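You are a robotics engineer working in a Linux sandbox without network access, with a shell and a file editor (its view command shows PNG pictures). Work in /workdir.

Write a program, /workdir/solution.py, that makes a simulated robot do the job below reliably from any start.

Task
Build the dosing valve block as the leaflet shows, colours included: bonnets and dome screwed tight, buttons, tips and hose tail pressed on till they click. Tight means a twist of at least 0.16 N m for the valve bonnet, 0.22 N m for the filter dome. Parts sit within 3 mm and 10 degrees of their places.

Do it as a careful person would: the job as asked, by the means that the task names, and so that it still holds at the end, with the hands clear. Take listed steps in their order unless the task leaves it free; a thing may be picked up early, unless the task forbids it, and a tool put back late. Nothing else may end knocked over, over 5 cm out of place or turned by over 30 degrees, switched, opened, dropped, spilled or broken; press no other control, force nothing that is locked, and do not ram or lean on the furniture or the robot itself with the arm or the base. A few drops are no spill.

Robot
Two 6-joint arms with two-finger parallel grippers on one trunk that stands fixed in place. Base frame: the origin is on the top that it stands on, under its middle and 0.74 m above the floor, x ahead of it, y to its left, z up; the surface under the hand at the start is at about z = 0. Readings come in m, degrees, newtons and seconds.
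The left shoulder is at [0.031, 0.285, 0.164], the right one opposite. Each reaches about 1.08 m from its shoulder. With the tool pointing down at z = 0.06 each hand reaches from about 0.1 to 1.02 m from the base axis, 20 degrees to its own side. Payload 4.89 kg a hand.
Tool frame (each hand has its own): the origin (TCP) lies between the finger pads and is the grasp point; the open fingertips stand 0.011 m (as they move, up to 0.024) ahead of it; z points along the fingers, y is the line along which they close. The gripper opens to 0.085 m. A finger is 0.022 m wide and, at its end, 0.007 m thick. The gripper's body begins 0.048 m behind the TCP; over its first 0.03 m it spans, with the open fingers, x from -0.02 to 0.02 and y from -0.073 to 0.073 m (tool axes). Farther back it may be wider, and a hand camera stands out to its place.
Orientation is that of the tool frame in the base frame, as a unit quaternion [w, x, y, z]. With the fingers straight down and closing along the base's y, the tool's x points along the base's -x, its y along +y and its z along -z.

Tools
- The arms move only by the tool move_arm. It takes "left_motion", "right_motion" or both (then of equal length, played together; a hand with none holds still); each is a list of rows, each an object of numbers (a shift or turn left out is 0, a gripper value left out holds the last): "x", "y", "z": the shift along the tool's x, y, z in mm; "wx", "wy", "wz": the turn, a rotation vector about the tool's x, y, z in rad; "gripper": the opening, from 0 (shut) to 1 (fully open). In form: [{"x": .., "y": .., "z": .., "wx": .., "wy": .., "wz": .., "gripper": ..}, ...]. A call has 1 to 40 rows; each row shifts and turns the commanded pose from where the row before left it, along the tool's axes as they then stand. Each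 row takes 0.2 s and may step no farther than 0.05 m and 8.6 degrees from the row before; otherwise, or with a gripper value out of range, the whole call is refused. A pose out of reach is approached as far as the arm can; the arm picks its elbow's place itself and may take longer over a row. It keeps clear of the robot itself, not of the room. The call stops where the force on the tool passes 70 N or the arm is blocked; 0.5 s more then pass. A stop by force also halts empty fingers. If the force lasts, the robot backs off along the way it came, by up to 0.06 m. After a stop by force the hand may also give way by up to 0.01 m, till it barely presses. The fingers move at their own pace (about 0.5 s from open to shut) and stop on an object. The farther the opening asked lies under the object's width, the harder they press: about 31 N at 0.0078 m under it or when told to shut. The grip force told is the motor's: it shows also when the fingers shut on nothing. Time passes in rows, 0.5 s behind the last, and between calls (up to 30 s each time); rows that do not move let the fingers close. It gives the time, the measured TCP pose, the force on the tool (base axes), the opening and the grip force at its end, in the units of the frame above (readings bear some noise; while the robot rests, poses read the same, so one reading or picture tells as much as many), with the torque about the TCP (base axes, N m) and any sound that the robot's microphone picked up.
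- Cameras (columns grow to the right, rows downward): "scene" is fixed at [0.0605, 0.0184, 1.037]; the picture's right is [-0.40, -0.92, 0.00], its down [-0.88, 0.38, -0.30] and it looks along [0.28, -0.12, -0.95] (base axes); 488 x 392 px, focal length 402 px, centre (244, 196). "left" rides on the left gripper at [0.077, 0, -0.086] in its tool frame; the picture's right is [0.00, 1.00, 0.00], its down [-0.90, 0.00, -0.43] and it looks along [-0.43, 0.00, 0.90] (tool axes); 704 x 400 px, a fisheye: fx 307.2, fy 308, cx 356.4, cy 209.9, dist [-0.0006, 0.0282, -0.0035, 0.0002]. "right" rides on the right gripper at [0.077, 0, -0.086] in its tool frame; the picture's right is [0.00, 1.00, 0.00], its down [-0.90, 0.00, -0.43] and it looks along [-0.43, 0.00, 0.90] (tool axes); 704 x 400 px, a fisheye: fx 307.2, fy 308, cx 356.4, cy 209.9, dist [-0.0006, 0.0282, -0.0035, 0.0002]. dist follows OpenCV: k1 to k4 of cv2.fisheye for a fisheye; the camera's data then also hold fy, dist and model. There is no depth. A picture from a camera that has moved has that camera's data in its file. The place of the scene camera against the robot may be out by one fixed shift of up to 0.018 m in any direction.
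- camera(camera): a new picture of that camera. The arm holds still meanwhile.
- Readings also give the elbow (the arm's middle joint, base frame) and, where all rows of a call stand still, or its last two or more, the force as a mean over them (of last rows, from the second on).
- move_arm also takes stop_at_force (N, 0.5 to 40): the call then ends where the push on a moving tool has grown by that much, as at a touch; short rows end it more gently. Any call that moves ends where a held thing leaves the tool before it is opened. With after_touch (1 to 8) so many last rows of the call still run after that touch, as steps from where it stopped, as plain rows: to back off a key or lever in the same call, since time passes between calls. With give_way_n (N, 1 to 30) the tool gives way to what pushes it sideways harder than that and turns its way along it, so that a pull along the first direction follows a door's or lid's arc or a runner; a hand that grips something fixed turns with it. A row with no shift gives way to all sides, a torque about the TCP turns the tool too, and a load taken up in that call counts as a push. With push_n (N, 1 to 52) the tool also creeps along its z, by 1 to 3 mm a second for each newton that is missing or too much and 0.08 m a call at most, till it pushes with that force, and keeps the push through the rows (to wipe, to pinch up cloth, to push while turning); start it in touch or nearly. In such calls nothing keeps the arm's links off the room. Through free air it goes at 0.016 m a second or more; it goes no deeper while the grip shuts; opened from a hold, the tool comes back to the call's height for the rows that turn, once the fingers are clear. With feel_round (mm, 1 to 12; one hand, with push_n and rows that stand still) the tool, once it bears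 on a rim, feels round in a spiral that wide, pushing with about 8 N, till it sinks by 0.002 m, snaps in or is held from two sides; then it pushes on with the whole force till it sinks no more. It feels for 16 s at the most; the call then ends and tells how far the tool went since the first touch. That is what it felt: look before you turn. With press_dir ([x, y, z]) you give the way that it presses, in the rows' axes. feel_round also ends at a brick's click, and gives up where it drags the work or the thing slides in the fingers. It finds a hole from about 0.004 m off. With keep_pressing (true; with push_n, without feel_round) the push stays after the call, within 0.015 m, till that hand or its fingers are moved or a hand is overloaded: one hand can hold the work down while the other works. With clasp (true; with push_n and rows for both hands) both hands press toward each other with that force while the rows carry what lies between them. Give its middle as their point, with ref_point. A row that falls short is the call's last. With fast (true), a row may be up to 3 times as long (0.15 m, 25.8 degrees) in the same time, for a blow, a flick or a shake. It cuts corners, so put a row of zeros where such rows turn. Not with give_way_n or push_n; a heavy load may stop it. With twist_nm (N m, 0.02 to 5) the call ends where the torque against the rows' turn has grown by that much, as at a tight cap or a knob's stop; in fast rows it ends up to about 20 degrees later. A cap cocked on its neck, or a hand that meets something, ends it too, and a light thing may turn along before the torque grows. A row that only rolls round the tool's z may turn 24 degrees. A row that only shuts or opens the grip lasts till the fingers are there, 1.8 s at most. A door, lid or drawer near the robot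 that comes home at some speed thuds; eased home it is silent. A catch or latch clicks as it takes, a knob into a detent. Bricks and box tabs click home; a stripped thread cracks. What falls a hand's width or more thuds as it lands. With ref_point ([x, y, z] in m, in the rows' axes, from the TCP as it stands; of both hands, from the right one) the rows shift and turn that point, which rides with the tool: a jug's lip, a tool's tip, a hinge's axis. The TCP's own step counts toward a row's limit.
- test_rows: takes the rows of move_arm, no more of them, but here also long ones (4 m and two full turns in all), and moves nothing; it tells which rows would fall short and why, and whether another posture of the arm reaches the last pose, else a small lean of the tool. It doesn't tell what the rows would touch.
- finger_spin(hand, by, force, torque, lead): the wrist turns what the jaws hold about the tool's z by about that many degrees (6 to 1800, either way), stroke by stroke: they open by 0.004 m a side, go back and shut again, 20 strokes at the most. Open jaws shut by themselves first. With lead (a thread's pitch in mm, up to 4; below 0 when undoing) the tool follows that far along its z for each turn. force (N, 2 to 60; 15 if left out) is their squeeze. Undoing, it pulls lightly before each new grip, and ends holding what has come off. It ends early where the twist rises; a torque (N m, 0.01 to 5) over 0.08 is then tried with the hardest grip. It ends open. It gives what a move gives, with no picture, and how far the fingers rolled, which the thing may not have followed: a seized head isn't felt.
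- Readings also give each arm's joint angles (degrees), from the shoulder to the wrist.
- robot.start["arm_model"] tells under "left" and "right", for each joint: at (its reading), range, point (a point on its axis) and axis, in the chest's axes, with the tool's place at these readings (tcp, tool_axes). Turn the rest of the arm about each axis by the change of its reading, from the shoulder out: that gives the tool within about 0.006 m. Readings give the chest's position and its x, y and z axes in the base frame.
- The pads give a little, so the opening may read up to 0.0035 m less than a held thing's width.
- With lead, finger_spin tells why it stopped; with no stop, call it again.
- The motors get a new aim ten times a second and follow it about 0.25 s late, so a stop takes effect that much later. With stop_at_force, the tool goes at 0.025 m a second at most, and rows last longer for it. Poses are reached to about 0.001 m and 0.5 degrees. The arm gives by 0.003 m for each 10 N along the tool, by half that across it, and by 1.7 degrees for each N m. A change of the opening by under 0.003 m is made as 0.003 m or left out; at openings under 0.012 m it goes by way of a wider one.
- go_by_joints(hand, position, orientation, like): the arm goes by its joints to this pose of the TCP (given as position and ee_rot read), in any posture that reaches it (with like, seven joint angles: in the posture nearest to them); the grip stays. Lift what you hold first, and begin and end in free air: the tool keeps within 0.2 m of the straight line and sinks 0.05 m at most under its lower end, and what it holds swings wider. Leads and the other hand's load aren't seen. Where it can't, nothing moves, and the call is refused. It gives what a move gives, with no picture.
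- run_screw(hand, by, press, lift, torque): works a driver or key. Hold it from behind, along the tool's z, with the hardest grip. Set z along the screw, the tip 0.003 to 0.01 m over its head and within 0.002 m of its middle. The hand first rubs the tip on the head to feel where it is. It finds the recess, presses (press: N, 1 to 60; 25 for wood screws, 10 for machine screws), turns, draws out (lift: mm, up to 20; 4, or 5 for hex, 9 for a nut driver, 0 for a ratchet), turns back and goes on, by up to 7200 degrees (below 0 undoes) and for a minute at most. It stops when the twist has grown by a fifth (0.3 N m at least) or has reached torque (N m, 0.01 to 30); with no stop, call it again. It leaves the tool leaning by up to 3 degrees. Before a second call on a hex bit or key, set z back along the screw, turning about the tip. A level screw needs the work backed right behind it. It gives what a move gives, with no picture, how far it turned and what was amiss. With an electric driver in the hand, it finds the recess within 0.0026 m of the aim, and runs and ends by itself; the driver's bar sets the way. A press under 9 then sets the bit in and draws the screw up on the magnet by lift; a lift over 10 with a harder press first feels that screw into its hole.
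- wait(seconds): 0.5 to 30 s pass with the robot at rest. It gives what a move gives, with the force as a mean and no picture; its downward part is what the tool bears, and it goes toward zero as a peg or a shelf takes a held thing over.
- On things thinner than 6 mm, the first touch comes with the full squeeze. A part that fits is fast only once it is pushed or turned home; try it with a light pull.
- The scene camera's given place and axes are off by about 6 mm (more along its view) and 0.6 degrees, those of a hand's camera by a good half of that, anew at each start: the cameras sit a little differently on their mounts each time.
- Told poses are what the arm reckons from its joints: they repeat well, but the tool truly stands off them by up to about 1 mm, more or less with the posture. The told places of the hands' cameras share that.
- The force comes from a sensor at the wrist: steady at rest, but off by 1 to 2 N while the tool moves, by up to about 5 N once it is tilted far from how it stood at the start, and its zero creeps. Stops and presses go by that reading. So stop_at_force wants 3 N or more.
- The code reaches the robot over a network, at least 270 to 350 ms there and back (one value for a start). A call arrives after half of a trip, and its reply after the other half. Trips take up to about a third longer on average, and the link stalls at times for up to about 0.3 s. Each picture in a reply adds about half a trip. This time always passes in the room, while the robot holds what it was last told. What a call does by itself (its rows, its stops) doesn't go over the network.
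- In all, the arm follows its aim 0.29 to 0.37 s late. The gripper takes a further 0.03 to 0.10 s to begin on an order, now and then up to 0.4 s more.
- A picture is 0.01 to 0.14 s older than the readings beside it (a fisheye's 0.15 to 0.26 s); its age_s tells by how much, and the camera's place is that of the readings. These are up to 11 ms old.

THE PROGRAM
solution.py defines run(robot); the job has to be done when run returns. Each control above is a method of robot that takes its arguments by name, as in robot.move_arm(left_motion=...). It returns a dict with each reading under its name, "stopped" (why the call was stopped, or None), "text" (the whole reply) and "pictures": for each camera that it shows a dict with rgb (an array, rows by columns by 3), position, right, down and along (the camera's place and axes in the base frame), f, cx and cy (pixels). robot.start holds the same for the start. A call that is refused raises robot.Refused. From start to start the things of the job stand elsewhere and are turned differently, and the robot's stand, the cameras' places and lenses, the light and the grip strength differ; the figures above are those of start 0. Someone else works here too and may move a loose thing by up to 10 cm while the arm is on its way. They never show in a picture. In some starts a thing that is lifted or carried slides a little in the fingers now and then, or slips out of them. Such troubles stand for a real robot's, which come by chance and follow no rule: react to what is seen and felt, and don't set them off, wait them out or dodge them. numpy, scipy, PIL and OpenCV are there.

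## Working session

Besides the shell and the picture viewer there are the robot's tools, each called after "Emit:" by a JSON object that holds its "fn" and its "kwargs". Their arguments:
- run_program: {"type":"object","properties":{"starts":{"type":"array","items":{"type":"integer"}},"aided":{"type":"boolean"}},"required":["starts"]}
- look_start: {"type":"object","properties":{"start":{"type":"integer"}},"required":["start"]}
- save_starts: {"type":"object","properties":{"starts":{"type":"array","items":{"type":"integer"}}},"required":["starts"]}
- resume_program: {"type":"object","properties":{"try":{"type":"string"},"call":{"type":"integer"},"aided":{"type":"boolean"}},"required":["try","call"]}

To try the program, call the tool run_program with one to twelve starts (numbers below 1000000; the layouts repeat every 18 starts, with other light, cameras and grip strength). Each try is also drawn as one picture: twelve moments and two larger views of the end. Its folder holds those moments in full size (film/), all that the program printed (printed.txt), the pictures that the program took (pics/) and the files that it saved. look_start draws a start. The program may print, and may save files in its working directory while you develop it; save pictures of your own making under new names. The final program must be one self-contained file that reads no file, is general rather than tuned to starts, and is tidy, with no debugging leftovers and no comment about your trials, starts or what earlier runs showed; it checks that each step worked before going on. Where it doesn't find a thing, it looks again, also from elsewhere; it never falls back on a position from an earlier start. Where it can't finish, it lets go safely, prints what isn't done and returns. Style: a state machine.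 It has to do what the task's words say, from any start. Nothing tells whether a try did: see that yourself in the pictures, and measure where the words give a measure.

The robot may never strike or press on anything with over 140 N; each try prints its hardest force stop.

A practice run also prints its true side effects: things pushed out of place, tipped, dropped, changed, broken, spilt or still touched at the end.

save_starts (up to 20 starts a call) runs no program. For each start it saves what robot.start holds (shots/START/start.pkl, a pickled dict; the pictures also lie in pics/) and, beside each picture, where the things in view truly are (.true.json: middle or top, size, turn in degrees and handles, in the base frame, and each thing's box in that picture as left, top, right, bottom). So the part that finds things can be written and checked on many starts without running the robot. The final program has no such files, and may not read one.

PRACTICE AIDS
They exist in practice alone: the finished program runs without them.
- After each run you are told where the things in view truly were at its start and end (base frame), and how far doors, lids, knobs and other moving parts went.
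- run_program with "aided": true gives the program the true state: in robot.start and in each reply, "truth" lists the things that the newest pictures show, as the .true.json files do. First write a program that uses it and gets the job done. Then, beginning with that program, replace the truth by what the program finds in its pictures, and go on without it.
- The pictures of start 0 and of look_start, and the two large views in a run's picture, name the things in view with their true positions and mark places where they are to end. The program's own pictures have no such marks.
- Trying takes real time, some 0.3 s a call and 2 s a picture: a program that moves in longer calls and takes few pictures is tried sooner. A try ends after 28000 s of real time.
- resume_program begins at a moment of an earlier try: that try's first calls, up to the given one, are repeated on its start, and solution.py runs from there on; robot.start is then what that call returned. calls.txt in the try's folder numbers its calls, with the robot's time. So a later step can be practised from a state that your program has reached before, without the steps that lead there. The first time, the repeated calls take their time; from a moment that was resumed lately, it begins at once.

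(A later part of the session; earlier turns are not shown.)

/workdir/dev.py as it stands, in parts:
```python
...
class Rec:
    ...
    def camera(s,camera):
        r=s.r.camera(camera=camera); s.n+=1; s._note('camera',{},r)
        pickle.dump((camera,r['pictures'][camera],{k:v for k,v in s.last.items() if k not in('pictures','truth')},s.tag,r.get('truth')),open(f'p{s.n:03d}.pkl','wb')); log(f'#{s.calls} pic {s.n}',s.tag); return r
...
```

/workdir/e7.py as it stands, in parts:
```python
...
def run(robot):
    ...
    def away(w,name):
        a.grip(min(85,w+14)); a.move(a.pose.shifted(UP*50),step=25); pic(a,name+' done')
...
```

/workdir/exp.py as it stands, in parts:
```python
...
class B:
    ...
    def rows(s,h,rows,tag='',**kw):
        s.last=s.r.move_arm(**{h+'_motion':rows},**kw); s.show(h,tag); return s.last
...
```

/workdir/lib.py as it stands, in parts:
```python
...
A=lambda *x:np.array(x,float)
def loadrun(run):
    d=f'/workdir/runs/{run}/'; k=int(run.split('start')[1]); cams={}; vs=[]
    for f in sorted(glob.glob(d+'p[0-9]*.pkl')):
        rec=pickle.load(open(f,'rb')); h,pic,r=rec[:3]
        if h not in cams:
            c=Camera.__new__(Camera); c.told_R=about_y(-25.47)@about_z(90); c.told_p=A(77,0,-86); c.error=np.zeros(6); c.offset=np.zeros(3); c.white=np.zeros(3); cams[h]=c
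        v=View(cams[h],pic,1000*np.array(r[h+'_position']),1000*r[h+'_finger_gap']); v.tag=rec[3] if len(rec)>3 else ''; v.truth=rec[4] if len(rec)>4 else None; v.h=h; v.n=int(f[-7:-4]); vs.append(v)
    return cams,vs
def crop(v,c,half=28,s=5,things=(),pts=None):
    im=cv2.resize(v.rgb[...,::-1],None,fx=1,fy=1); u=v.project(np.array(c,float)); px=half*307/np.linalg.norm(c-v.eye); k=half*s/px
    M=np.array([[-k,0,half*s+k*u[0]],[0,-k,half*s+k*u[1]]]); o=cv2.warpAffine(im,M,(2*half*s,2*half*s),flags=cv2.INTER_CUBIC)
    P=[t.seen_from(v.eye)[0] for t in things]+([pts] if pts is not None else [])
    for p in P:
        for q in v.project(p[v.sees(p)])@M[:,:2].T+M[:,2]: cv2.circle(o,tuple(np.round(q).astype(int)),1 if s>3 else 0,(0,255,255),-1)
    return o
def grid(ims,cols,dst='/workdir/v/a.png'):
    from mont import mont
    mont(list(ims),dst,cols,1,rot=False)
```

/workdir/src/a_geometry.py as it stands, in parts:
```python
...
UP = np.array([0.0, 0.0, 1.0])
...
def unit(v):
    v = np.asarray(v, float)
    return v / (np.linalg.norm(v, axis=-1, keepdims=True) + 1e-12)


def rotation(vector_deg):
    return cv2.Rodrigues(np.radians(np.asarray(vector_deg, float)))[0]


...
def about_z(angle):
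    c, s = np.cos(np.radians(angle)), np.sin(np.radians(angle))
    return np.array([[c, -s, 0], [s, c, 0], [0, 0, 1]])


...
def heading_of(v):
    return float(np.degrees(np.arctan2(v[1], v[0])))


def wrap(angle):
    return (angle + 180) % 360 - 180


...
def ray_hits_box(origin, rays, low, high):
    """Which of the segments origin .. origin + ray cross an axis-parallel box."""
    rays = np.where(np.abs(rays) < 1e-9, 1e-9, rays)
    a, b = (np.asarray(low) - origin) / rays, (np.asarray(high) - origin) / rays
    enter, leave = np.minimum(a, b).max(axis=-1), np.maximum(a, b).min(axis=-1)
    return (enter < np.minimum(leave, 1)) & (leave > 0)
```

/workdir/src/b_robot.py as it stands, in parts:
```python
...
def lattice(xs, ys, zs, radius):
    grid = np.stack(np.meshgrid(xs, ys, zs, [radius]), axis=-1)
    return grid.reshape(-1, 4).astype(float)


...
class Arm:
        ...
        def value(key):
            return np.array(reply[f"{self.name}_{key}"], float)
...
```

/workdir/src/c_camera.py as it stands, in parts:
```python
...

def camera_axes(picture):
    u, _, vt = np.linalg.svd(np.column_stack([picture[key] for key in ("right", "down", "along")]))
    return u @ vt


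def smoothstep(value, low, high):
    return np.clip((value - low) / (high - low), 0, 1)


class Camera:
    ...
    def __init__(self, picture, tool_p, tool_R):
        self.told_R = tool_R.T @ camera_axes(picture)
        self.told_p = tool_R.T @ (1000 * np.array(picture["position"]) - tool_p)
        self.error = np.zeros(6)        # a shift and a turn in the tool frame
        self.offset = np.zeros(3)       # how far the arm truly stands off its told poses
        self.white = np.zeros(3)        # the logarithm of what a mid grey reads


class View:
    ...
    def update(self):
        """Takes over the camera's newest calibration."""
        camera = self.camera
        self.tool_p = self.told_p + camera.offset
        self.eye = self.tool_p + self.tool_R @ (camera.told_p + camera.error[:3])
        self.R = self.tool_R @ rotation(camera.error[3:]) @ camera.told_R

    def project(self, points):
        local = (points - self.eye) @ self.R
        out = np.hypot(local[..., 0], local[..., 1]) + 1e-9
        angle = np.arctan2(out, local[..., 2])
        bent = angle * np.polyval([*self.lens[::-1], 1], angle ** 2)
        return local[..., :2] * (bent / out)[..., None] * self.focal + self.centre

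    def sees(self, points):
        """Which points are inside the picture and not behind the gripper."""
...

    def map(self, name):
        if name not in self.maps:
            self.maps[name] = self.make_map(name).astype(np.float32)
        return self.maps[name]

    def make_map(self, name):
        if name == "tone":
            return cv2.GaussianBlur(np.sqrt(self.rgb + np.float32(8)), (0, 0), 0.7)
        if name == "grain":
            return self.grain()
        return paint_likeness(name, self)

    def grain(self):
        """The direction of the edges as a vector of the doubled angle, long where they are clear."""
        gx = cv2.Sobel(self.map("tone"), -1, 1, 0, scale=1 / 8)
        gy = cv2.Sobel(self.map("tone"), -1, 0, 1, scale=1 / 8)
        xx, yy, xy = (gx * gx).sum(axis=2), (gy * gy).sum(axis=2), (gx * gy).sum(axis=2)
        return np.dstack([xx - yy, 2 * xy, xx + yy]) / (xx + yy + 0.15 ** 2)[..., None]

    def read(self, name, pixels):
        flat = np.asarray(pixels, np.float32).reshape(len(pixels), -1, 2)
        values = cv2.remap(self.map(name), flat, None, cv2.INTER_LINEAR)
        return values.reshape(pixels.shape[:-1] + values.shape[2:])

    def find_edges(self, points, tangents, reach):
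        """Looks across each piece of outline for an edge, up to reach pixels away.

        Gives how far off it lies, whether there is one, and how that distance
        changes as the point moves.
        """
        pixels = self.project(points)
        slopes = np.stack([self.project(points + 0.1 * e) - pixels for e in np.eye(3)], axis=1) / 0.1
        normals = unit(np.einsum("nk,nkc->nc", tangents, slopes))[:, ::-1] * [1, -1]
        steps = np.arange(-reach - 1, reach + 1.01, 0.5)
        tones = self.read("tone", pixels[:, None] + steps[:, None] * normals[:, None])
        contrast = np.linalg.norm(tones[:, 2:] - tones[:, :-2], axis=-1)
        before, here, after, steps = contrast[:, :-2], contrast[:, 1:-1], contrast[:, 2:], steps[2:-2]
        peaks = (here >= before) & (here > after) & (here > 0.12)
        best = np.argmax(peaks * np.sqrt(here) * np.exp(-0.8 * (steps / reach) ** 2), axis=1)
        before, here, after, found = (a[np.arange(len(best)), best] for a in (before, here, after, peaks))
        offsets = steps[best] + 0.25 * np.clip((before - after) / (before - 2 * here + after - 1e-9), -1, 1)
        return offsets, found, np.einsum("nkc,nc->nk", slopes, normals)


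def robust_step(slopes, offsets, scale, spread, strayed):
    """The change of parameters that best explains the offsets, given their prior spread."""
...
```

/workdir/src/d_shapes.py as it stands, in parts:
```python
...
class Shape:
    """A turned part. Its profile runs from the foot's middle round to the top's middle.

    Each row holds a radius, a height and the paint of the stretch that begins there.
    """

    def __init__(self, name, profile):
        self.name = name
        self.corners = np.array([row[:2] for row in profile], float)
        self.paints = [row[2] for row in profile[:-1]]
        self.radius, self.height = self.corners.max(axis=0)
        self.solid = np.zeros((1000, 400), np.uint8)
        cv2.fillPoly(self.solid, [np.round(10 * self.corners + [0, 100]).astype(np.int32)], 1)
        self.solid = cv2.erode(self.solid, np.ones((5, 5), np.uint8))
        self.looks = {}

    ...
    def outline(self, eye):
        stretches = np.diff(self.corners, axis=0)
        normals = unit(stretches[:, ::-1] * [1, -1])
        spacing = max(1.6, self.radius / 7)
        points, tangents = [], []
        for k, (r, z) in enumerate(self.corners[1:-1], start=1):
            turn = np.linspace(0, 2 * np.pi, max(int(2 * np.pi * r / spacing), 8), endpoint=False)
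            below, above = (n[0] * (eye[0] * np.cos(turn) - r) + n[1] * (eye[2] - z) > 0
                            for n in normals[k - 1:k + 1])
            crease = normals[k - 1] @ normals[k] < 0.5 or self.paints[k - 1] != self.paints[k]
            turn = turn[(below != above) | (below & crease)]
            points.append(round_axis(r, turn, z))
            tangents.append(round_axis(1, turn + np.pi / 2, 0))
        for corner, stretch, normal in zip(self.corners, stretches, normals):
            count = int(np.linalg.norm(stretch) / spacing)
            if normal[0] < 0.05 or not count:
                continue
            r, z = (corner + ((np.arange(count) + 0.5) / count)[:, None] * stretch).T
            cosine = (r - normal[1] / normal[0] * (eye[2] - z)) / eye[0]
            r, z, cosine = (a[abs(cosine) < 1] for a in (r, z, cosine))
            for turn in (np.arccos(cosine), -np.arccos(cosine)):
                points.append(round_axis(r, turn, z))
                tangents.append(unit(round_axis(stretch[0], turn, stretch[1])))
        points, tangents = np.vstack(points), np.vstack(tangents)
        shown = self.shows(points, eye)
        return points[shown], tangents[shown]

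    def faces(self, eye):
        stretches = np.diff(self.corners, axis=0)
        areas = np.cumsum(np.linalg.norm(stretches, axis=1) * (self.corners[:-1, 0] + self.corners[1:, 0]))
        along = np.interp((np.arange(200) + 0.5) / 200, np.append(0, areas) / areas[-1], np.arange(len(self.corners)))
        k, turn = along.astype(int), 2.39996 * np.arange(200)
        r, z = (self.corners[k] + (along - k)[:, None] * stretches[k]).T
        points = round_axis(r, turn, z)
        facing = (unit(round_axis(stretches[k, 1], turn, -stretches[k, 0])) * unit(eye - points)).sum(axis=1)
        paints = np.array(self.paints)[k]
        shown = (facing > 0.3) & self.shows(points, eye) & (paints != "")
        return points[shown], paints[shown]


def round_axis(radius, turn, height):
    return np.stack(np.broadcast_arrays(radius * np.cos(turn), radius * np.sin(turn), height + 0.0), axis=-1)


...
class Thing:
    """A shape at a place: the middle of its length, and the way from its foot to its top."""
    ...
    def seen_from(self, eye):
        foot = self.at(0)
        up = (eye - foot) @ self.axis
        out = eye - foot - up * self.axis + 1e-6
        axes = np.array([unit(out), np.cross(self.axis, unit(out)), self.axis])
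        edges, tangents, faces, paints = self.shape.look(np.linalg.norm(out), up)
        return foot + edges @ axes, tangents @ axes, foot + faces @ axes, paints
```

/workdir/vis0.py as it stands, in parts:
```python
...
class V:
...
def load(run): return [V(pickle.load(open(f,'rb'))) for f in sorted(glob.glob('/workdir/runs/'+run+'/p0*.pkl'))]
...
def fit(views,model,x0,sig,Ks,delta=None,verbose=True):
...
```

View /workdir/v/a.png

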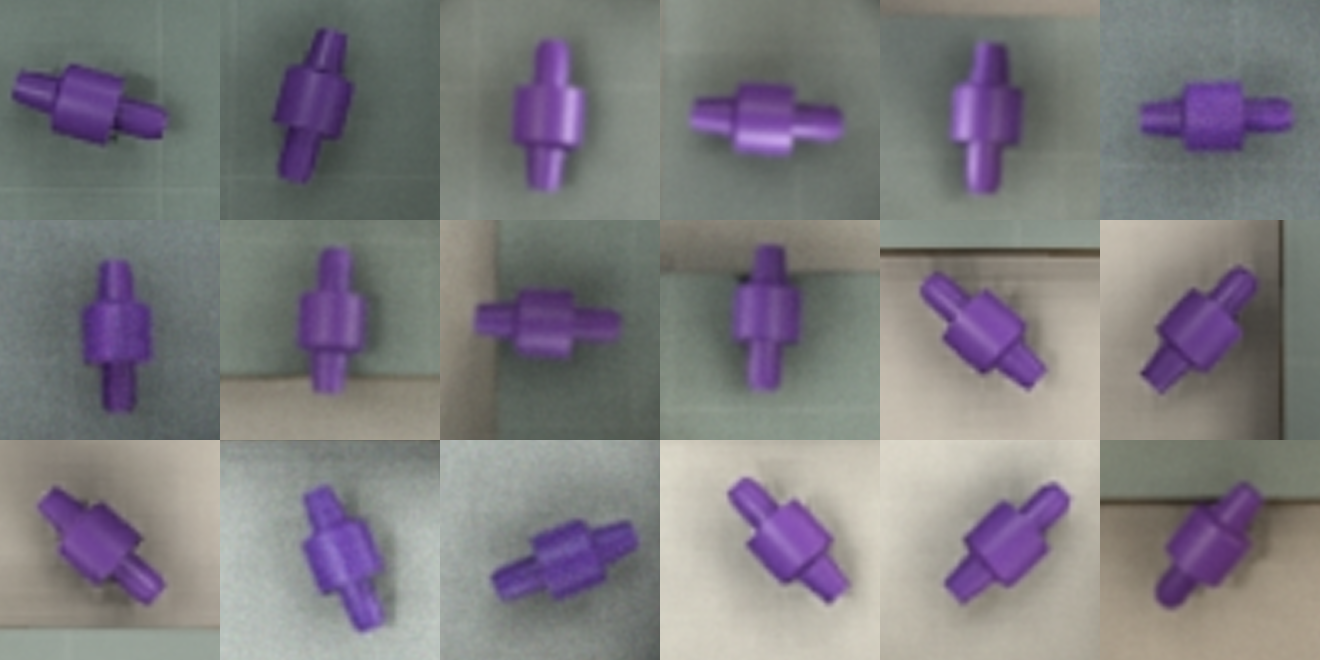

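```bash
cd /workdir; cat > src/e_parts.py <<'EOF'


def stem(paint):
    return Shape(f"{paint} stem", [
        (0, 0, paint), (3, 0, paint), (4, 1.5, paint), (4, 17, paint), (7, 24, paint), (10, 24, paint),
        (10, 28, paint), (4, 28, paint), (4, 70.5, paint), (3, 72, paint), (0, 72, "")])


def button(paint):
    return Shape(f"{paint} button", [
        (0, 8, "dark"), (4.5, 8, "dark"), (4.5, 0, paint), (13, 0, paint), (13, 11, paint), (9, 14, paint),
        (0, 15, "")])


def nozzle(paint):
    return Shape(f"{paint} nozzle", [
        (0, 0, paint), (5.8, 0, paint), (7, 2, paint), (7, 17, paint), (11, 17, paint), (11, 35, paint),
        (4, 35, "dark"), (4, 27, "dark"), (0, 27, "")])


def tip(paint):
    return Shape(f"{paint} tip", [
        (0, 0, paint), (2.5, 0, paint), (3.5, 1.5, paint), (3.5, 10, paint), (7, 10, paint), (7, 22, paint),
        (4, 22, paint), (3, 30, paint), (0, 30, "")])


def valve_boss(paint):
    return Shape(f"{paint} boss", [
        (0, 0, ""), (26, 0, paint), (20.4, 0.01, "grey"), (15.4, 0.01, "grey"), (15.4, 16, "grey"),
        (11.4, 16, ""), (11.4, 10, ""), (4.4, 10, "dark"), (4.4, 2, "dark"), (0, 2, "")])


GASKET = Shape("gasket", [(16.25, 2.5, "orange"), (16.25, 0, "orange"), (21.5, 0, "orange"), (21.5, 5, "orange"),
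                          (16.25, 5, "orange"), (16.25, 2.5, "")])
SEAT = Shape("seat", [(0, 6, "dark"), (4.4, 6, "dark"), (4.4, 0, "green"), (10, 0, "green"), (11, 2, "green"),
                      (11, 14, "green"), (4.4, 14, "dark"), (4.4, 7, "dark"), (0, 7, "")])
FILTER = Shape("filter", [(0, 0, "teal"), (9.5, 0, "teal"), (9.5, 3, "grey"), (9.5, 36, "teal"), (10, 36, "teal"),
                          (10, 42, "teal"), (0, 42, "")])
SPRING = Shape("spring", [(0, 0, "steel"), (7.3, 0, "steel"), (7.3, 20, "steel"), (0, 20, "")])
DOME = Shape("dome", [(0, 0, ""), (21, 0, "black"), (21, 14, "black"), (19.4, 14, ""), (19.4, 56, ""), (0, 56, "")])
BONNET = Shape("bonnet", [(0, 30, ""), (16, 30, ""), (16, 0, "white"), (19.4, 0, "white"), (19.4, 52, "white"),
                          (4.7, 52, "dark"), (4.7, 44, "dark"), (0, 44, "")])
TAIL = Shape("hose tail", [(0, 0, "brass"), (4.5, 0, "brass"), (5.5, 2, "brass"), (5.5, 12, "brass"), (10.2, 12, "brass"),
                           (10.2, 20, "brass"), (6, 20, "brass"), (6, 46, "brass"), (0, 46, "")])
STEMS = {paint: stem(paint) for paint in ("blue", "red")}
BUTTONS = {paint: button(paint) for paint in ("blue", "red")}
NOZZLES = {paint: nozzle(paint) for paint in ("white", "black")}
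TIPS = {paint: tip(paint) for paint in ("yellow", "purple")}
SHAPES = [GASKET, SEAT, FILTER, SPRING, DOME, BONNET, TAIL,
          *STEMS.values(), *BUTTONS.values(), *NOZZLES.values(), *TIPS.values()]
EOF
cat > pf.py <<'EOF'
from lib import *
import vis0
def calrun(run):
    f=f'/workdir/runs/{run}/cal.pk'; cams,vs=loadrun(run); k=int(run.split('start')[1])%18
    T=[t for c in('scene','left','right') for t in json.load(open(f'shots/{k}/pics/000_{c}.true.json'))['things'] if t['name']=='bowl gasket'][0]
    B=np.round((A(*T['centre'])*1000+[170,70,0])/5)*5; B[2]=43
    if not os.path.exists(f):
        o={}
        for h in cams:
            o[h]=vis0.fit([vis0.V(pickle.load(open(f'runs/{run}/p{v.n:03d}.pkl','rb'))) for v in vs if v.tag=='cal' and v.h==h],vis0.block,[0]*6+list(B)+[0],[5,5,5,1,1,1,10,10,10,3],(10,10,8,6,4,3,2,2),verbose=False)
        pickle.dump(o,open(f,'wb'))
    o=pickle.load(open(f,'rb'))
    for h in cams: cams[h].error=o[h][:6]; cams[h].offset=B-o[h][6:9]
    for v in vs: v.update()
    return cams,vs,B
def rfit(t,views,spread,reaches=(6,4,3,2,2),zmin=-1):
    st=np.zeros(6); rows=None
    for K in reaches:
        J=[];O=[];rows=[]
        for v in views:
            P,T,_,_=t.seen_from(v.eye); ok=v.sees(P)&((P-t.at(0))@t.axis>zmin); P,T=P[ok],T[ok]
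            if len(P)<4: continue
            o,f,g=v.find_edges(P,T,K); J.append(np.hstack([g,np.radians(np.cross(P-t.centre,g))])[f]); O.append(o[f]); rows.append((P[f],o[f],g[f]))
        if not J: return None
        d=robust_step(np.vstack(J),np.concatenate(O),max(.5,K/4),spread,st); st+=d; t.centre=t.centre+d[:3]; t.axis=rotation(d[3:])@t.axis
    return rows
def profile(shape,cases,iters=4,sig=1.0):
    c0=shape.corners.copy()
    for it in range(iters):
        J=[];O=[]; C=shape.corners; S=np.diff(C,axis=0)
        for t,views,spread,zmin in cases:
            t.shape=shape; rows=rfit(t,views,spread,(4,3,3),zmin)
            for P,o,g in rows or []:
                d=P-t.at(0); z=d@t.axis; rad=d-z[:,None]*t.axis; q=np.stack([np.linalg.norm(rad,axis=1),z],1)
                u=np.clip(((q[:,None]-C[:-1])*S).sum(2)/((S*S).sum(1)+1e-9),0,1); k=np.argmin(np.linalg.norm(q[:,None]-C[:-1]-u[...,None]*S,axis=2),1); u=u[np.arange(len(k)),k]
                j=np.zeros((len(k),len(C),2)); gg=np.stack([(g*unit(rad)).sum(1),g@t.axis],1); j[np.arange(len(k)),k]+=gg*(1-u)[:,None]; j[np.arange(len(k)),k+1]+=gg*u[:,None]
                J.append(j.reshape(len(k),-1)); O.append(o)
        sp=np.full(C.shape,sig*.3); sp[C[:,0]==0]=1e-3; sp[c0[:,1]==0,1]=1e-3; sp[c0[:,1]==c0[:,1].max(),1]=1e-3
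        O=np.concatenate(O); J=np.vstack(J); d=robust_step(J,O,.6,sp.ravel(),(C-c0).ravel()).reshape(-1,2)
        shape=Shape(shape.name,[(*c,p) for c,p in zip(C+d,shape.paints+[''])])
    print(shape.name,'n',len(O),'med %.2f'%np.median(abs(O)),' '.join('(%.1f,%.1f)'%tuple(c) for c in shape.corners))
    for c in cases: c[0].shape=shape
    return shape
EOF
cat > t6.py <<'EOF'
from pf import *
R={r:calrun(r) for r in['005_start1','006_start1','006_start17','006_start2']}
def vs(r,ids): return [v for v in R[r][1] if v.n in ids]
ims=[]
def show(r,ids,shape,xy,z0,half=30):
    t=Thing(shape,A(*xy,z0+shape.height/2),UP.copy()); V=vs(r,ids); rfit(t,V,[2,2,.01,.01,.01,.01]); print(shape.name,t.centre)
    for v in V[:1]: ims.append(crop(v,t.centre,half,int(150/half),[t]))
show('005_start1',[49,48],STEMS['red'],(465,-255),9,37)
show('005_start1',[53],STEMS['red'],(425,-135),70,37)
show('005_start1',[24,23],SEAT,(216,-60),9,18)
show('005_start1',[33,32],FILTER,(323,-298),9)
show('005_start1',[65,64],SPRING,(465,-325),9,18)
show('005_start1',[93,92],BONNET,(365,-345),9,37)
show('005_start1',[130,129],NOZZLES['black'],(385,-255),9,25)
show('005_start1',[138,137],TAIL,(255,15),9,30)
show('005_start1',[8,7],GASKET,(255,-115),16,30)
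show('006_start1',[34],DOME,(435,305),9,37)
show('006_start17',[39],BUTTONS['red'],(275,-295),9,18)
show('005_start1',[3],valve_boss('blue'),(425,-45),43,30)
grid(ims,4)
EOF
python t6.py
```

```text
red stem [ 465.35 -255.42   45.  ]
red stem [ 424.52 -135.76  106.  ]
seat [215.61 -59.95  16.  ]
filter [ 322.37 -298.29   30.  ]
spring [ 465.67 -325.1    19.  ]
bonnet [ 364.68 -345.29   35.  ]
black nozzle [ 385.31 -255.14   26.5 ]
hose tail [256.49  15.34  32.  ]
gasket [ 255.39 -115.3    18.5 ]
dome [435.   304.78  37.  ]
red button [ 275.38 -295.61   16.5 ]
blue boss [425. -45.  51.]
```

View /workdir/v/a.png

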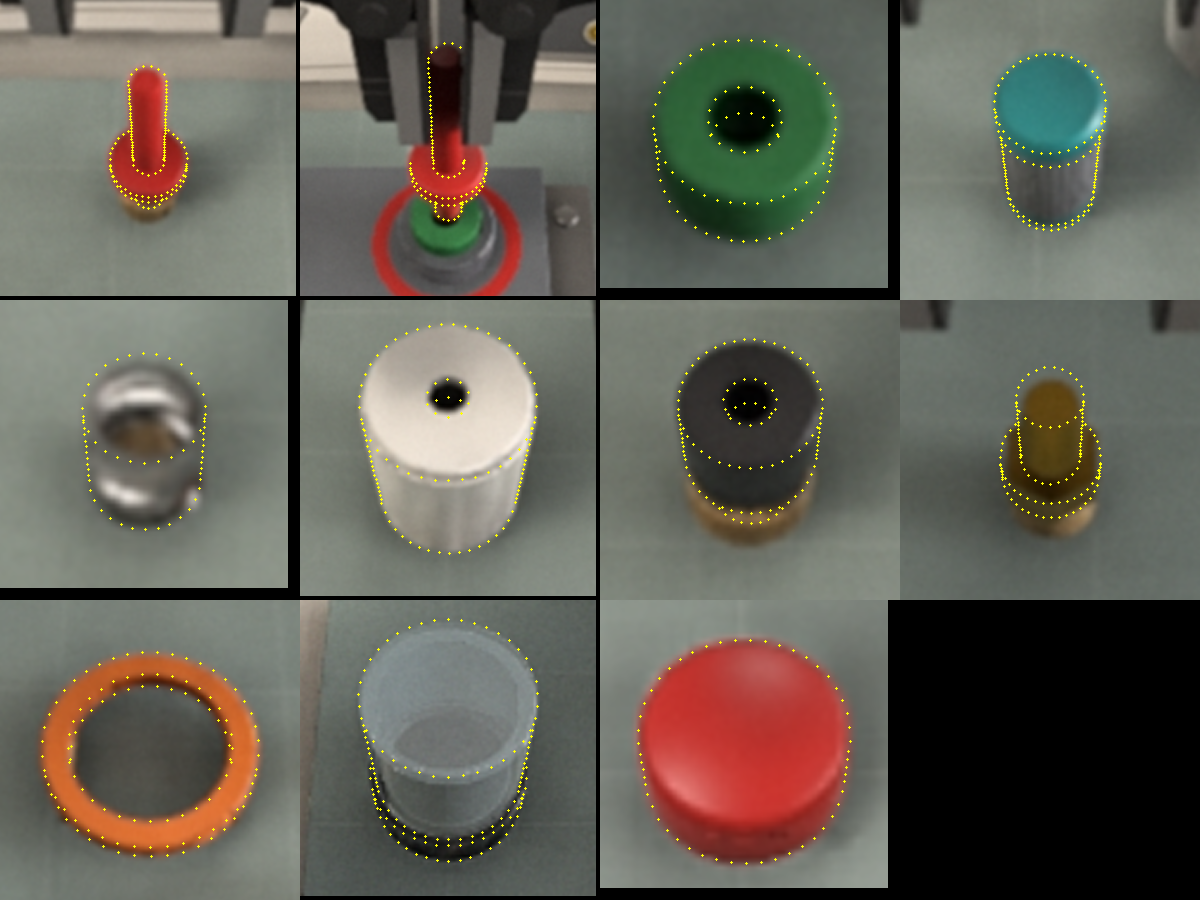

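```bash
cd /workdir; cat >> pf.py <<'EOF'
NAMES={'valve seat':SEAT,'blue valve stem':STEMS['blue'],'red valve stem':STEMS['red'],'valve spring':SPRING,'white nozzle':NOZZLES['white'],'black nozzle':NOZZLES['black'],'inlet filter':FILTER,'bowl gasket':GASKET,'valve bonnet':BONNET,'blue valve button':BUTTONS['blue'],'red valve button':BUTTONS['red'],'yellow metering tip':TIPS['yellow'],'purple metering tip':TIPS['purple'],'filter dome':DOME,'hose tail':TAIL}
RUNS6=[f'006_start{k}' for k in(0,1,2,3,4,5,6,7,9,11,15,17)]
def truth(vs,B):
    o=[]
    for v in vs:
        if v.tag!='survey': continue
        for t in v.truth or []:
            if t['name'] in NAMES:
                c=A(*t['centre'])*1000
                if not any(u.shape is NAMES[t['name']] and np.linalg.norm(u.centre-c)<40 for u in o): o.append(Thing(NAMES[t['name']],c,UP.copy())); o[-1].tilt=t['tilt']; o[-1].yaw=t['yaw']
    for sh,c in[(DOME,(10,350,37)),(TAIL,(-170,60,32))]:
        if not any(u.shape is sh for u in o): o.append(Thing(sh,A(B[0]+c[0],B[1]+c[1],c[2]),UP.copy())); o[-1].tilt=0
    return o
EOF
cat > t7.py <<'EOF'
from pf import *
import collections
D=collections.defaultdict(list); W=[]
def px(v,P): u=np.round(v.project(P[v.sees(P)])).astype(int); return np.log(cv2.blur(v.rgb,(2,2))[u[:,1],u[:,0]]+8.)
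g=lambda xs,ys,z: lattice(xs,ys,[z],0)[:,:3]
for run in RUNS6:
    cams,vs,B=calrun(run); TT=truth(vs,B)
    for h in cams:
        V=[v for v in vs if v.h==h and v.tag=='survey']
        ref={n:np.median(np.vstack([px(v,P) for v in V]),0) for n,P in[('block',g(np.arange(-60,21,8),[-55,-45,-35,35,45,55],0)+B),('mat',g(np.arange(-230,-100,15),np.arange(-300,300,30),-34)+B),('table',g(np.arange(-330,-260,15),np.arange(-200,300,30),-43)+B)]}
        W.append(np.r_[ref['mat'],ref['block']-ref['mat'],ref['table']-ref['mat']]); w=ref['mat']
        for t in TT:
            if t.tilt>5 and 'purple' not in t.shape.name: continue
            for v in V:
                if np.linalg.norm(v.eye-t.centre)>400: continue
                _,_,F,pa=t.seen_from(v.eye)
                if t.tilt>5: F=t.centre+UP*3+g([-2,2],[-2,2],0); pa=np.array(['purple']*4)
                for p in set(pa):
                    q=px(v,F[pa==p])
                    if len(q)>2: D[p].append(np.median(q,0)-w)
        for v in V:
            q=px(v,B+[-40,210,-27]+round_axis(9.5,np.arange(12)*.52,0)) if run[-2:] not in('t3',) else []
            if len(q)>2: D['wood'].append(np.median(q,0)-w)
W=np.array(W); C=np.array([[1,-.5,-.5],[0,.866,-.866],[1/3,1/3,1/3]]).T
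for i,n in enumerate(['mat','block-mat','table-mat']): x=W[:,3*i:3*i+3]@C; print(n,x.mean(0),x.std(0),x.min(0),x.max(0))
off=(W[:,3:6].mean(0)@C)*[1,1,0]
for p in D:
    x=np.array(D[p])@C-off; hue=np.degrees(np.arctan2(x[:,1],x[:,0])); m=np.median(hue); hue=m+wrap(hue-m); q=[2,15,50,85,98]
    print(p.ljust(7),len(x),'hue',np.percentile(hue,q).round(),'sat',np.percentile(np.hypot(x[:,0],x[:,1]),q),'lum',np.percentile(x[:,2],q))
EOF
python t7.py
```

```text
mat [-0.03  0.05  5.03] [0.05 0.02 0.1 ] [-0.13  0.02  4.85] [0.1  0.1  5.22]
block-mat [ 0.01 -0.06 -0.23] [0.02 0.01 0.05] [-0.06 -0.1  -0.38] [ 0.05 -0.05 -0.14]
table-mat [0.1  0.01 0.16] [0.01 0.01 0.04] [ 0.08 -0.    0.05] [0.12 0.04 0.22]
dark    195 hue [ -6.  30. 101. 133. 139.] sat [0.03 0.07 0.14 0.83 1.01] lum [-2.68 -2.02 -1.39 -0.6  -0.03]
green   103 hue [124. 127. 130. 132. 137.] sat [0.39 0.5  0.54 0.58 0.62] lum [-0.83 -0.67 -0.54 -0.44 -0.38]
blue    100 hue [-150. -149. -147. -144. -143.] sat [0.64 0.74 0.79 0.82 0.88] lum [-0.8  -0.7  -0.44 -0.26 -0.2 ]
steel   92 hue [ 30.  43.  53.  73. 133.] sat [0.03 0.05 0.07 0.09 0.11] lum [-0.89 -0.6  -0.39 -0.28 -0.19]
white   113 hue [ 33.  36.  44.  54. 125.] sat [0.02 0.07 0.09 0.11 0.14] lum [-0.24 -0.03  0.12  0.41  0.54]
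red     74 hue [3. 4. 5. 7. 8.] sat [0.9  1.02 1.11 1.18 1.21] lum [-1.06 -0.94 -0.6  -0.46 -0.41]
black   91 hue [ 17.  28.  53. 105. 149.] sat [0.02 0.04 0.07 0.1  0.17] lum [-1.59 -1.47 -1.07 -0.86 -0.71]
grey    31 hue [ 44.  52. 105. 136. 150.] sat [0.02 0.03 0.04 0.06 0.1 ] lum [-0.72 -0.66 -0.56 -0.5  -0.24]
teal    38 hue [175. 177. 178. 179. 179.] sat [0.42 0.49 0.66 0.82 0.98] lum [-0.57 -0.36 -0.23 -0.11 -0.07]
orange  69 hue [30. 31. 32. 33. 35.] sat [0.69 0.79 0.95 1.02 1.07] lum [-0.28 -0.24 -0.19 -0.13 -0.09]
yellow  64 hue [51. 51. 52. 53. 59.] sat [0.67 0.99 1.1  1.21 1.31] lum [-0.28 -0.22 -0.14 -0.01  0.08]
purple  42 hue [-84. -83. -81. -80. -78.] sat [0.46 0.5  0.56 0.61 0.64] lum [-0.39 -0.29 -0.18 -0.09 -0.01]
brass   59 hue [45. 47. 50. 51. 57.] sat [0.25 0.63 0.91 1.01 1.07] lum [-0.83 -0.78 -0.63  0.04  0.45]
wood    89 hue [37. 39. 41. 43. 45.] sat [0.29 0.4  0.46 0.5  0.56] lum [-0.93 -0.79 -0.57 -0.18  0.11]
```

```bash
cd /workdir; python - <<'EOF'
s=open('src/c_camera.py').read()
i=s.index("    def map(self, name):"); j=s.index("    def find_edges")
s=s[:i]+'''    def map(self, name):
        """The picture's tones, its edges ("grain") or its likeness to a paint, kept as integers."""
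        if name not in self.maps:
            if name == "tone":
                values = cv2.GaussianBlur(np.sqrt(self.rgb + np.float32(8)), (0, 0), 0.7)
            else:
                values = self.grain() if name == "grain" else self.likeness(name)
            self.maps[name] = (1000 * values).astype(np.int16)
        return self.maps[name]

    def read(self, name, pixels):
        flat = np.asarray(pixels, np.float32).reshape(len(pixels), -1, 2)
        values = cv2.remap(self.map(name), flat, None, cv2.INTER_LINEAR)
        return values.reshape(pixels.shape[:-1] + values.shape[2:]) / np.float32(1000)

    def grain(self):
        """The direction of the edges as a vector of the doubled angle, and how clear they are."""
        gx = cv2.Sobel(self.map("tone"), cv2.CV_32F, 1, 0, scale=1 / 8000)
        gy = cv2.Sobel(self.map("tone"), cv2.CV_32F, 0, 1, scale=1 / 8000)
        xx, yy, xy = (gx * gx).sum(axis=2), (gy * gy).sum(axis=2), (gx * gy).sum(axis=2)
        return np.dstack([xx - yy, 2 * xy, xx + yy]) / (xx + yy + 0.17 ** 2)[..., None]

    def likeness(self, paint):
        logs = np.log(cv2.GaussianBlur(self.rgb, (3, 3), 0.6) + np.float32(8)) - np.float32(self.camera.white)
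        warm, green, light = cv2.split(cv2.transform(logs, OPPONENTS))
        strength, hue = cv2.cartToPolar(warm, green, angleInDegrees=True)
        if paint in HUES:
            middle, width, least = HUES[paint]
            return ramp(np.abs(wrap(hue - middle)), 1.6 * width, width) * ramp(strength, 0.7 * least, least)
        darkest, lightest = GREYS[paint]
        like = ramp(light, darkest - 0.3, darkest) * ramp(light, lightest + 0.3, lightest)
        if paint == "steel":
            glitter = np.abs(light - cv2.GaussianBlur(light, (0, 0), 2.5))
            like *= ramp(cv2.GaussianBlur(glitter, (0, 0), 2), 0.04, 0.12)
        return like if paint == "dark" else like * ramp(strength, 0.32, 0.2)

    def support(self, points, tangents, shifts):
        """How well the picture's edges follow an outline (-1 to 1), for each shifted copy of it."""
        dx, dy = unit(self.project(points + 0.1 * tangents) - self.project(points)).T
        grain = self.read("grain", self.project(points + shifts[:, None]))
        return (grain[..., 0] * (dy * dy - dx * dx) - grain[..., 1] * 2 * dx * dy).mean(axis=1)

'''+s[j:]
s=s.replace('''def smoothstep(value, low, high):
    return np.clip((value - low) / (high - low), 0, 1)
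''','''def ramp(value, zero, one):
    return np.clip((value - zero) / (one - zero), 0, 1)
''').replace('''def camera_axes(picture):''','''OPPONENTS = np.float32([[1, -0.5, -0.5], [0, 0.866, -0.866], [1 / 3, 1 / 3, 1 / 3]])
# A paint's hue, the tolerance of that hue and the least colour strength.
HUES = {"red": (5, 11, 0.6), "orange": (31, 7, 0.65), "yellow": (53, 8, 0.6), "brass": (50, 9, 0.55),
        "green": (130, 16, 0.33), "teal": (178, 13, 0.33), "blue": (213, 13, 0.45),
        "purple": (279, 20, 0.33), "wood": (36, 16, 0.33)}
# A colourless paint's range of lightness, as a logarithm against the block's grey.
GREYS = {"white": (0.1, 9), "grey": (-0.6, 0.3), "steel": (-1.2, 9), "black": (-9, -0.5), "dark": (-9, -0.4)}


def camera_axes(picture):''').replace("self.white = np.zeros(3)        # the logarithm of what a mid grey reads","self.white = np.full(3, 4.8)    # the logarithm of what the block's grey reads")
s=s.replace("        bent = angle * np.polyval([*self.lens[::-1], 1], angle ** 2)\n","        square, k = angle * angle, self.lens\n        bent = angle * (1 + square * (k[0] + square * (k[1] + square * (k[2] + square * k[3]))))\n")
open('src/c_camera.py','w').write(s)
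s=open('src/d_shapes.py').read()
s=s.replace("""that begins there.
""","""that begins there:
    "" where its colour tells nothing, None where its edges tell nothing either.
""").replace("""            turn = np.linspace(0, 2 * np.pi, max(int(2""","""            if None in self.paints[k - 1:k + 1]:
                continue
            turn = np.linspace(0, 2 * np.pi, max(int(2""").replace("for corner, stretch, normal in zip(self.corners, stretches, normals):","for corner, stretch, normal, paint in zip(self.corners, stretches, normals, self.paints):").replace("if normal[0] < 0.05 or not count:","if normal[0] < 0.05 or not count or paint is None:").replace("paints = np.array(self.paints)[k]","paints = np.array([paint or \"\" for paint in self.paints])[k]")
s=s.replace("""        self.solid = np.zeros((1000""","""        self.paint = paint
        self.solid = np.zeros((1000""").replace("def __init__(self, name, profile):\n        self.name = name\n","def __init__(self, name, paint, profile):\n        self.name = name\n")
open('src/d_shapes.py','w').write(s)
s=open('pf.py').read().replace("shape=Shape(shape.name,[","shape=Shape(shape.name,shape.paint,[")
open('pf.py','w').write(s)
s=open('lib.py').read().replace("c.white=np.zeros(3)","c.white=np.full(3,4.8)")
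open('lib.py','w').write(s)
EOF
cat > src/e_parts.py <<'EOF'


def stem(paint):
    return Shape(f"{paint} stem", paint, [
        (0, 0, paint), (3, 0, paint), (4, 1.5, paint), (4, 17, paint), (7, 24, paint), (10, 24, paint),
        (10, 28, paint), (4, 28, paint), (4, 70.5, paint), (3, 72, paint), (0, 72, None)])


def button(paint):
    return Shape(f"{paint} button", paint, [
        (0, 8, None), (4.5, 8, ""), (4.5, 0, paint), (13, 0, paint), (13, 11, paint), (9, 14, paint),
        (0, 15, None)])


def nozzle(paint):
    return Shape(f"{paint} nozzle", paint, [
        (0, 0, paint), (5.8, 0, paint), (7, 2, paint), (7, 17, paint), (11, 17, paint), (11, 35, paint),
        (4, 35, "dark"), (4, 25, None), (0, 25, None)])


def tip(paint):
    return Shape(f"{paint} tip", paint, [
        (0, 0, paint), (2.5, 0, paint), (3.5, 1.5, paint), (3.5, 10, paint), (7, 10, paint), (7, 22, paint),
        (4, 22, paint), (3, 30, paint), (0, 30, None)])


GASKET = Shape("gasket", "orange", [
    (16.25, 2.5, "orange"), (16.25, 0, "orange"), (21.5, 0, "orange"), (21.5, 5, "orange"),
    (16.25, 5, "orange"), (16.25, 2.5, None)])
SEAT = Shape("seat", "green", [
    (0, 6.5, None), (4.4, 6.5, ""), (4.4, 0, "green"), (10, 0, "green"), (11, 2, "green"), (11, 14, "green"),
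    (4.4, 14, ""), (4.4, 7.5, None), (0, 7.5, None)])
FILTER = Shape("filter", "teal", [
    (0, 0, "teal"), (9.5, 0, "teal"), (9.5, 3, "grey"), (9.5, 36, "teal"), (10, 36, "teal"), (10, 42, "teal"),
    (0, 42, None)])
SPRING = Shape("spring", "steel", [(0, 0, "steel"), (7.3, 0, "steel"), (7.3, 20, "steel"), (0, 20, None)])
DOME = Shape("dome", "black", [
    (0, 0, ""), (21, 0, "black"), (21, 14, "black"), (19.4, 14, ""), (19.4, 56, ""), (0, 56, None)])
BONNET = Shape("bonnet", "white", [
    (0, 40, None), (16, 40, ""), (16, 0, "white"), (19.4, 0, "white"), (19.4, 52, "white"),
    (4.7, 52, "dark"), (4.7, 44, None), (0, 44, None)])
TAIL = Shape("hose tail", "brass", [
    (0, 0, "brass"), (4.5, 0, "brass"), (5.5, 2, "brass"), (5.5, 10, "brass"), (10.2, 10, "brass"),
    (10.2, 22, "brass"), (6, 22, "brass"), (6, 42, "brass"), (0, 42, None)])
STEMS = {paint: stem(paint) for paint in ("blue", "red")}
BUTTONS = {paint: button(paint) for paint in ("blue", "red")}
NOZZLES = {paint: nozzle(paint) for paint in ("white", "black")}
TIPS = {paint: tip(paint) for paint in ("yellow", "purple")}
SHAPES = [GASKET, SEAT, FILTER, SPRING, DOME, BONNET, TAIL,
          *STEMS.values(), *BUTTONS.values(), *NOZZLES.values(), *TIPS.values()]
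EOF
cat > src/f_block.py <<'EOF'


# ---------------------------------------------------------------- the block and its surroundings

BLOCK_HEIGHT, MAT_HEIGHT = 43.0, 9.0
PITCH = 90.0                    # between the bosses
FRONT = -52.0                   # the row of holes, from the bosses
LEFT, MIDDLE, RIGHT = PITCH, 0.0, -PITCH
LEAFLET_WIDTH, LEAFLET_DEPTH, LEAFLET_HEIGHT = 420.0, 190.0, 265.0


def boss(bore, height, ring=None):
    return Shape("boss", ring, [
        (0, -1, None), (28, -1, None), (28, 0, ring and ""), (26, 0, ring), (20.4, 0, ring and ""),
        (17, 0, None), (17, height, None), (bore + 1, height, ""), (bore, height, ""), (bore, height - 2, None),
        (0, height - 2, None)])


def hole(radius):
    return Shape("hole", None, [(0, -1, None), (radius + 2, -1, None), (radius + 2, 0, ""), (radius, 0, "dark"),
                                (0, 0, None)])


LANDMARKS = [(boss(10.7, 18), 0, LEFT), (boss(11.4, 16, "blue"), 0, MIDDLE), (boss(11.4, 16, "red"), 0, RIGHT),
             (hole(6), FRONT, LEFT), (hole(7.5), FRONT, MIDDLE), (hole(7.5), FRONT, RIGHT)]


@dataclass(frozen=True)
class Block:
    """The block's frame: its origin lies on the top face under the middle boss, x points away."""
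    origin: np.ndarray
    heading: float

    @property
    def R(self):
        return about_z(self.heading)

    def point(self, x, y, z=0.0):
        return np.stack(np.broadcast_arrays(x, y, z), axis=-1) @ self.R.T + self.origin

    def local(self, points):
        return (points - self.origin) @ self.R

    def box(self, low, high):
        low, high = np.array(low, float), np.array(high, float)
        return Box(self.point(*(low + high) / 2), self.R, (high - low) / 2)

    def landmarks(self):
        return [Thing(shape, self.point(x, y, shape.height / 2), UP) for shape, x, y in LANDMARKS]


class Plan:
    """A grid of points on the table, and what the pictures show there."""

    STEP = 3.0

    def __init__(self, views, height_at, seen=None):
        xs, ys = np.arange(30, 760, self.STEP), np.arange(-600, 600, self.STEP)
        self.points = np.stack([*np.meshgrid(xs, ys, indexing="ij"), np.zeros((len(xs), len(ys)))], axis=-1)
        self.points[..., 2] = height_at(self.points)
        self.sights = []
        for view in views:
            sparse = self.points[::3, ::3]
            weight = view.sees(sparse) * (300 / np.linalg.norm(sparse - view.eye, axis=-1)) ** 4
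            if seen:
                weight *= seen(view, sparse)
            weight = cv2.erode(np.float32(weight).repeat(3, 0).repeat(3, 1), np.ones((3, 3)))
            self.sights.append((view, np.float32(view.project(self.points)), weight[:len(xs), :len(ys)]))
        self.total = sum(weight for _, _, weight in self.sights) + 0.02

    def mean(self, value):
        return sum(value(view, pixels) * weight for view, pixels, weight in self.sights) / self.total

    def paint(self, paint):
        return self.mean(lambda view, pixels: view.read(paint, pixels))

    def clutter(self, radius):
        """How much the edges round each point run in all directions, unlike those of a straight border."""
        def measure(view, pixels):
            a, b, clear = cv2.split(cv2.GaussianBlur(view.read("grain", pixels), (0, 0), radius / self.STEP))
            return clear - np.hypot(a, b)
        return self.mean(measure)

    def peaks(self, values, least, apart, most):
        values, found = values.copy(), []
        while len(found) < most and values.max() > least:
            i, j = np.unravel_index(values.argmax(), values.shape)
            found.append(self.points[i, j])
            cv2.circle(values, (int(j), int(i)), int(apart / self.STEP), 0, -1)
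        return found


def find_block(views):
    """Finds the blue and the red ring a pitch apart; None if they don't show."""
    plan = Plan(views, lambda points: BLOCK_HEIGHT)
    radius = plan.STEP * np.hypot(*np.mgrid[-12:13, -12:13])
    ring, beside = abs(radius - 23) < 4, (radius < 15) | (abs(radius - 33) < 3)
    kernel = ring / ring.sum() - beside / beside.sum()
    blues, reds = (plan.peaks(cv2.filter2D(plan.paint(paint), -1, kernel), 0.15, 30, 4) for paint in ("blue", "red"))
    for blue in blues:
        for red in reds:
            if abs(np.linalg.norm(blue - red) - PITCH) < 9:
                return Block(blue, heading_of(blue - red) - 90)
    return None


def calibrate(camera, views, block):
    """Fits the camera's mounting and the block's pose to the pictures; None if they don't agree."""
    camera.error, camera.offset = np.zeros(6), np.zeros(3)
    spread, strayed = np.array([5, 5, 5, 1, 1, 1, 10, 10, 10, 4]), np.zeros(10)
    for reach in (12, 10, 8, 6, 4, 3, 2, 2):
        slopes, offsets, count = [], [], 0
        for view in views:
            view.update()
            outlines = [mark.seen_from(view.eye) for mark in block.landmarks()]
            points, tangents = (np.vstack([outline[k] for outline in outlines]) for k in (0, 1))
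            seen = view.sees(points)
            points = points[seen]
            offset, found, slope = view.find_edges(points, tangents[seen], reach)
            slopes.append(np.hstack([-slope @ view.tool_R, -np.radians(np.cross(points - view.eye, slope)) @ view.tool_R,
                                     slope, np.radians(np.cross(points - block.origin, slope))[:, 2:]])[found])
            offsets.append(offset[found])
            count += len(points)
        offsets = np.concatenate(offsets)
        step = robust_step(np.vstack(slopes), offsets, max(0.5, reach / 4), spread, strayed)
        strayed += step
        camera.error = strayed[:6].copy()
        block = Block(block.origin + step[6:9], block.heading + step[9])
    return block if (np.abs(offsets) < 0.8).sum() > 0.7 * max(count, 300) else None


def balance_white(camera, views, block):
    x, y = np.meshgrid(np.arange(-60.0, 21, 8), [-55.0, -45, -35, 35, 45, 55])
    points = block.point(x.ravel(), y.ravel())
    tones = np.vstack([view.read("tone", view.project(points))[view.sees(points)] for view in views])
    camera.white = 2 * np.log(np.median(tones, axis=0))


def strongest_line(views, ends, direction, shifts, seen):
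    """The shift along a direction that lays the given straight lines best on the pictures' edges."""
    points = np.vstack([np.linspace(a, b, 40) for a, b in ends])
    tangents = np.vstack([np.tile(unit(b - a), (40, 1)) for a, b in ends])
    total = np.zeros(len(shifts))
    for view in views:
        moved = points + shifts[:, None, None] * direction
        shown = (view.sees(moved) & seen(view, moved)).mean(axis=0) > 0.7
        if shown.any():
            total += shown.sum() * view.support(points[shown], tangents[shown], shifts[:, None] * direction)
    return shifts[total.argmax()], total.max()


class Bench:
    """What stays put: the table, the mat, the block and the leaflet."""

    def __init__(self, block, views):
        self.block = block
        self.table = block.origin[2] - BLOCK_HEIGHT
        self.top = ([-70, -125, -BLOCK_HEIGHT], [30, 125, 0])
        self.plate = ([-82, -148, -BLOCK_HEIGHT], [42, 148, -30])
        self.mat = self.find_mat(views)
        self.leaflet = self.find_leaflet(views)

    def in_sight(self, view, points):
        low, high = np.array(self.top, float)
        eye = self.block.local(view.eye)
        return ~ray_hits_box(eye, self.block.local(points) - eye, low + 1, high - 1)

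    def find_mat(self, views):
        z, (x, y, _), shifts = MAT_HEIGHT - BLOCK_HEIGHT, self.block.R.T, np.arange(-40, 40.1)
        point = self.block.point
        low, high = [-240, -365, -BLOCK_HEIGHT], [90, 395, z]
        for corner in (low, high):
            corner[0] += strongest_line(views, [(point(corner[0], -360, z), point(corner[0], -230, z)),
                                                (point(corner[0], 260, z), point(corner[0], 390, z))],
                                        x, shifts, self.in_sight)[0]
            corner[1] += strongest_line(views, [(point(-220, corner[1], z), point(70, corner[1], z))],
                                        y, shifts, self.in_sight)[0]
        return low, high

    def find_leaflet(self, views):
        """The frame in the middle of the leaflet's foot, found by its two slanting sides."""
        best = (-np.inf, None)
        slope = np.array([LEAFLET_DEPTH, 0, LEAFLET_HEIGHT])
        for back in np.arange(0, 31, 3.0):
            foot = Block(self.block.point(self.mat[1][0] + back, 0, -BLOCK_HEIGHT), self.block.heading)
            sides = [[foot.point(*(share * slope + [0, y, 0])) for share in (0.03, 0.55)]
                     for y in (-LEAFLET_WIDTH / 2, LEAFLET_WIDTH / 2)]
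            shift, support = strongest_line(views, sides, foot.R[:, 1], np.arange(-100, 100.1), self.in_sight)
            best = max(best, (support, Block(foot.point(0, shift), foot.heading)), key=lambda item: item[0])
        return best[1]
EOF
cat > t8.py <<'EOF'
from pf import *
for k in range(18):
    for c in('scene','left','right'):
        T=[t for t in json.load(open(f'shots/{k}/pics/000_{c}.true.json'))['things'] if t['name']=='leaflet']
        if T: print(k,A(*T[0]['centre'])*1000,T[0]['yaw'],T[0]['size'],end='; '); break
print()
for run in RUNS6:
    t0=time.time(); cams,vs=loadrun(run); S=[v for v in vs if v.tag=='survey']; b0=find_block(S); t1=time.time(); b=None
    for h in('right','left'):
        V=[v for v in vs if v.tag=='cal' and v.h==h]; bb=calibrate(cams[h],V,b0); b=b or bb; cams[h].offset=b.origin-bb.origin
        for v in vs: v.update()
        balance_white(cams[h],V,b)
    t2=time.time(); be=Bench(b,S)
    print(run[4:],b0.origin,'%.0f'%b0.heading,b.origin,'%.2f'%b.heading,cams['left'].offset,'mat',be.mat[0][:2],be.mat[1][:2],'leaf',be.leaflet.origin[:2].round(),'t %.1f %.1f %.1f'%(t1-t0,t2-t1,time.time()-t2))
    pickle.dump(({h:cams[h].__dict__ for h in cams},b.origin,b.heading,be.mat,be.leaflet.origin),open(f'runs/{run}/bench.pk','wb'))
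EOF
python t8.py | sed 's/np.float64//g'
```

```text
7 [573. -88. 133.] -89.0 [0.42, 0.193, 0.265]; Traceback (most recent call last):
  File "/workdir/t8.py", line 10, in <module>
    V=[v for v in vs if v.tag=='cal' and v.h==h]; bb=calibrate(cams[h],V,b0); b=b or bb; cams[h].offset=b.origin-bb.origin
                                                     ~~~~~~~~~^^^^^^^^^^^^^^
  File "SRC", line 714, in calibrate
  File "SRC", line 425, in find_edges
  File "SRC", line 384, in read
ValueError: cannot reshape array of size 0 into shape (0,newaxis,2)
```

```bash
cd /workdir; wc -l src/*; cat > t9.py <<'EOF'
from pf import *
cams,vs=loadrun(RUNS6[0]); S=[v for v in vs if v.tag=='survey']; b0=find_block(S); print(b0)
ims=[]
for v in [S[4],[v for v in vs if v.tag=='cal'][1]]:
    yy,xx=np.mgrid[0:400:4,0:704:4]; a=np.stack([(xx-v.centre[0])/v.focal[0],(yy-v.centre[1])/v.focal[1]],-1); r=np.linalg.norm(a,axis=-1)+1e-9; th=r/(1+.025*r**4)
    P=v.eye+np.dstack([a*(np.sin(th)/r)[...,None],np.cos(th)])@v.R.T*200; ok=v.sees(P); im=v.rgb[...,::-1].copy(); u=v.project(P[~ok]).round().astype(int)
    for q in u: cv2.circle(im,tuple(q),0,(0,255,255))
    ims.append(im)
grid(ims,2)
EOF
python t9.py
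```

```text
  148 src/a_geometry.py
  148 src/b_robot.py
  147 src/c_camera.py
  102 src/d_shapes.py
   50 src/e_parts.py
  190 src/f_block.py
  785 total
Block(origin=array([426., -90.,  43.]), heading=0.0)
```

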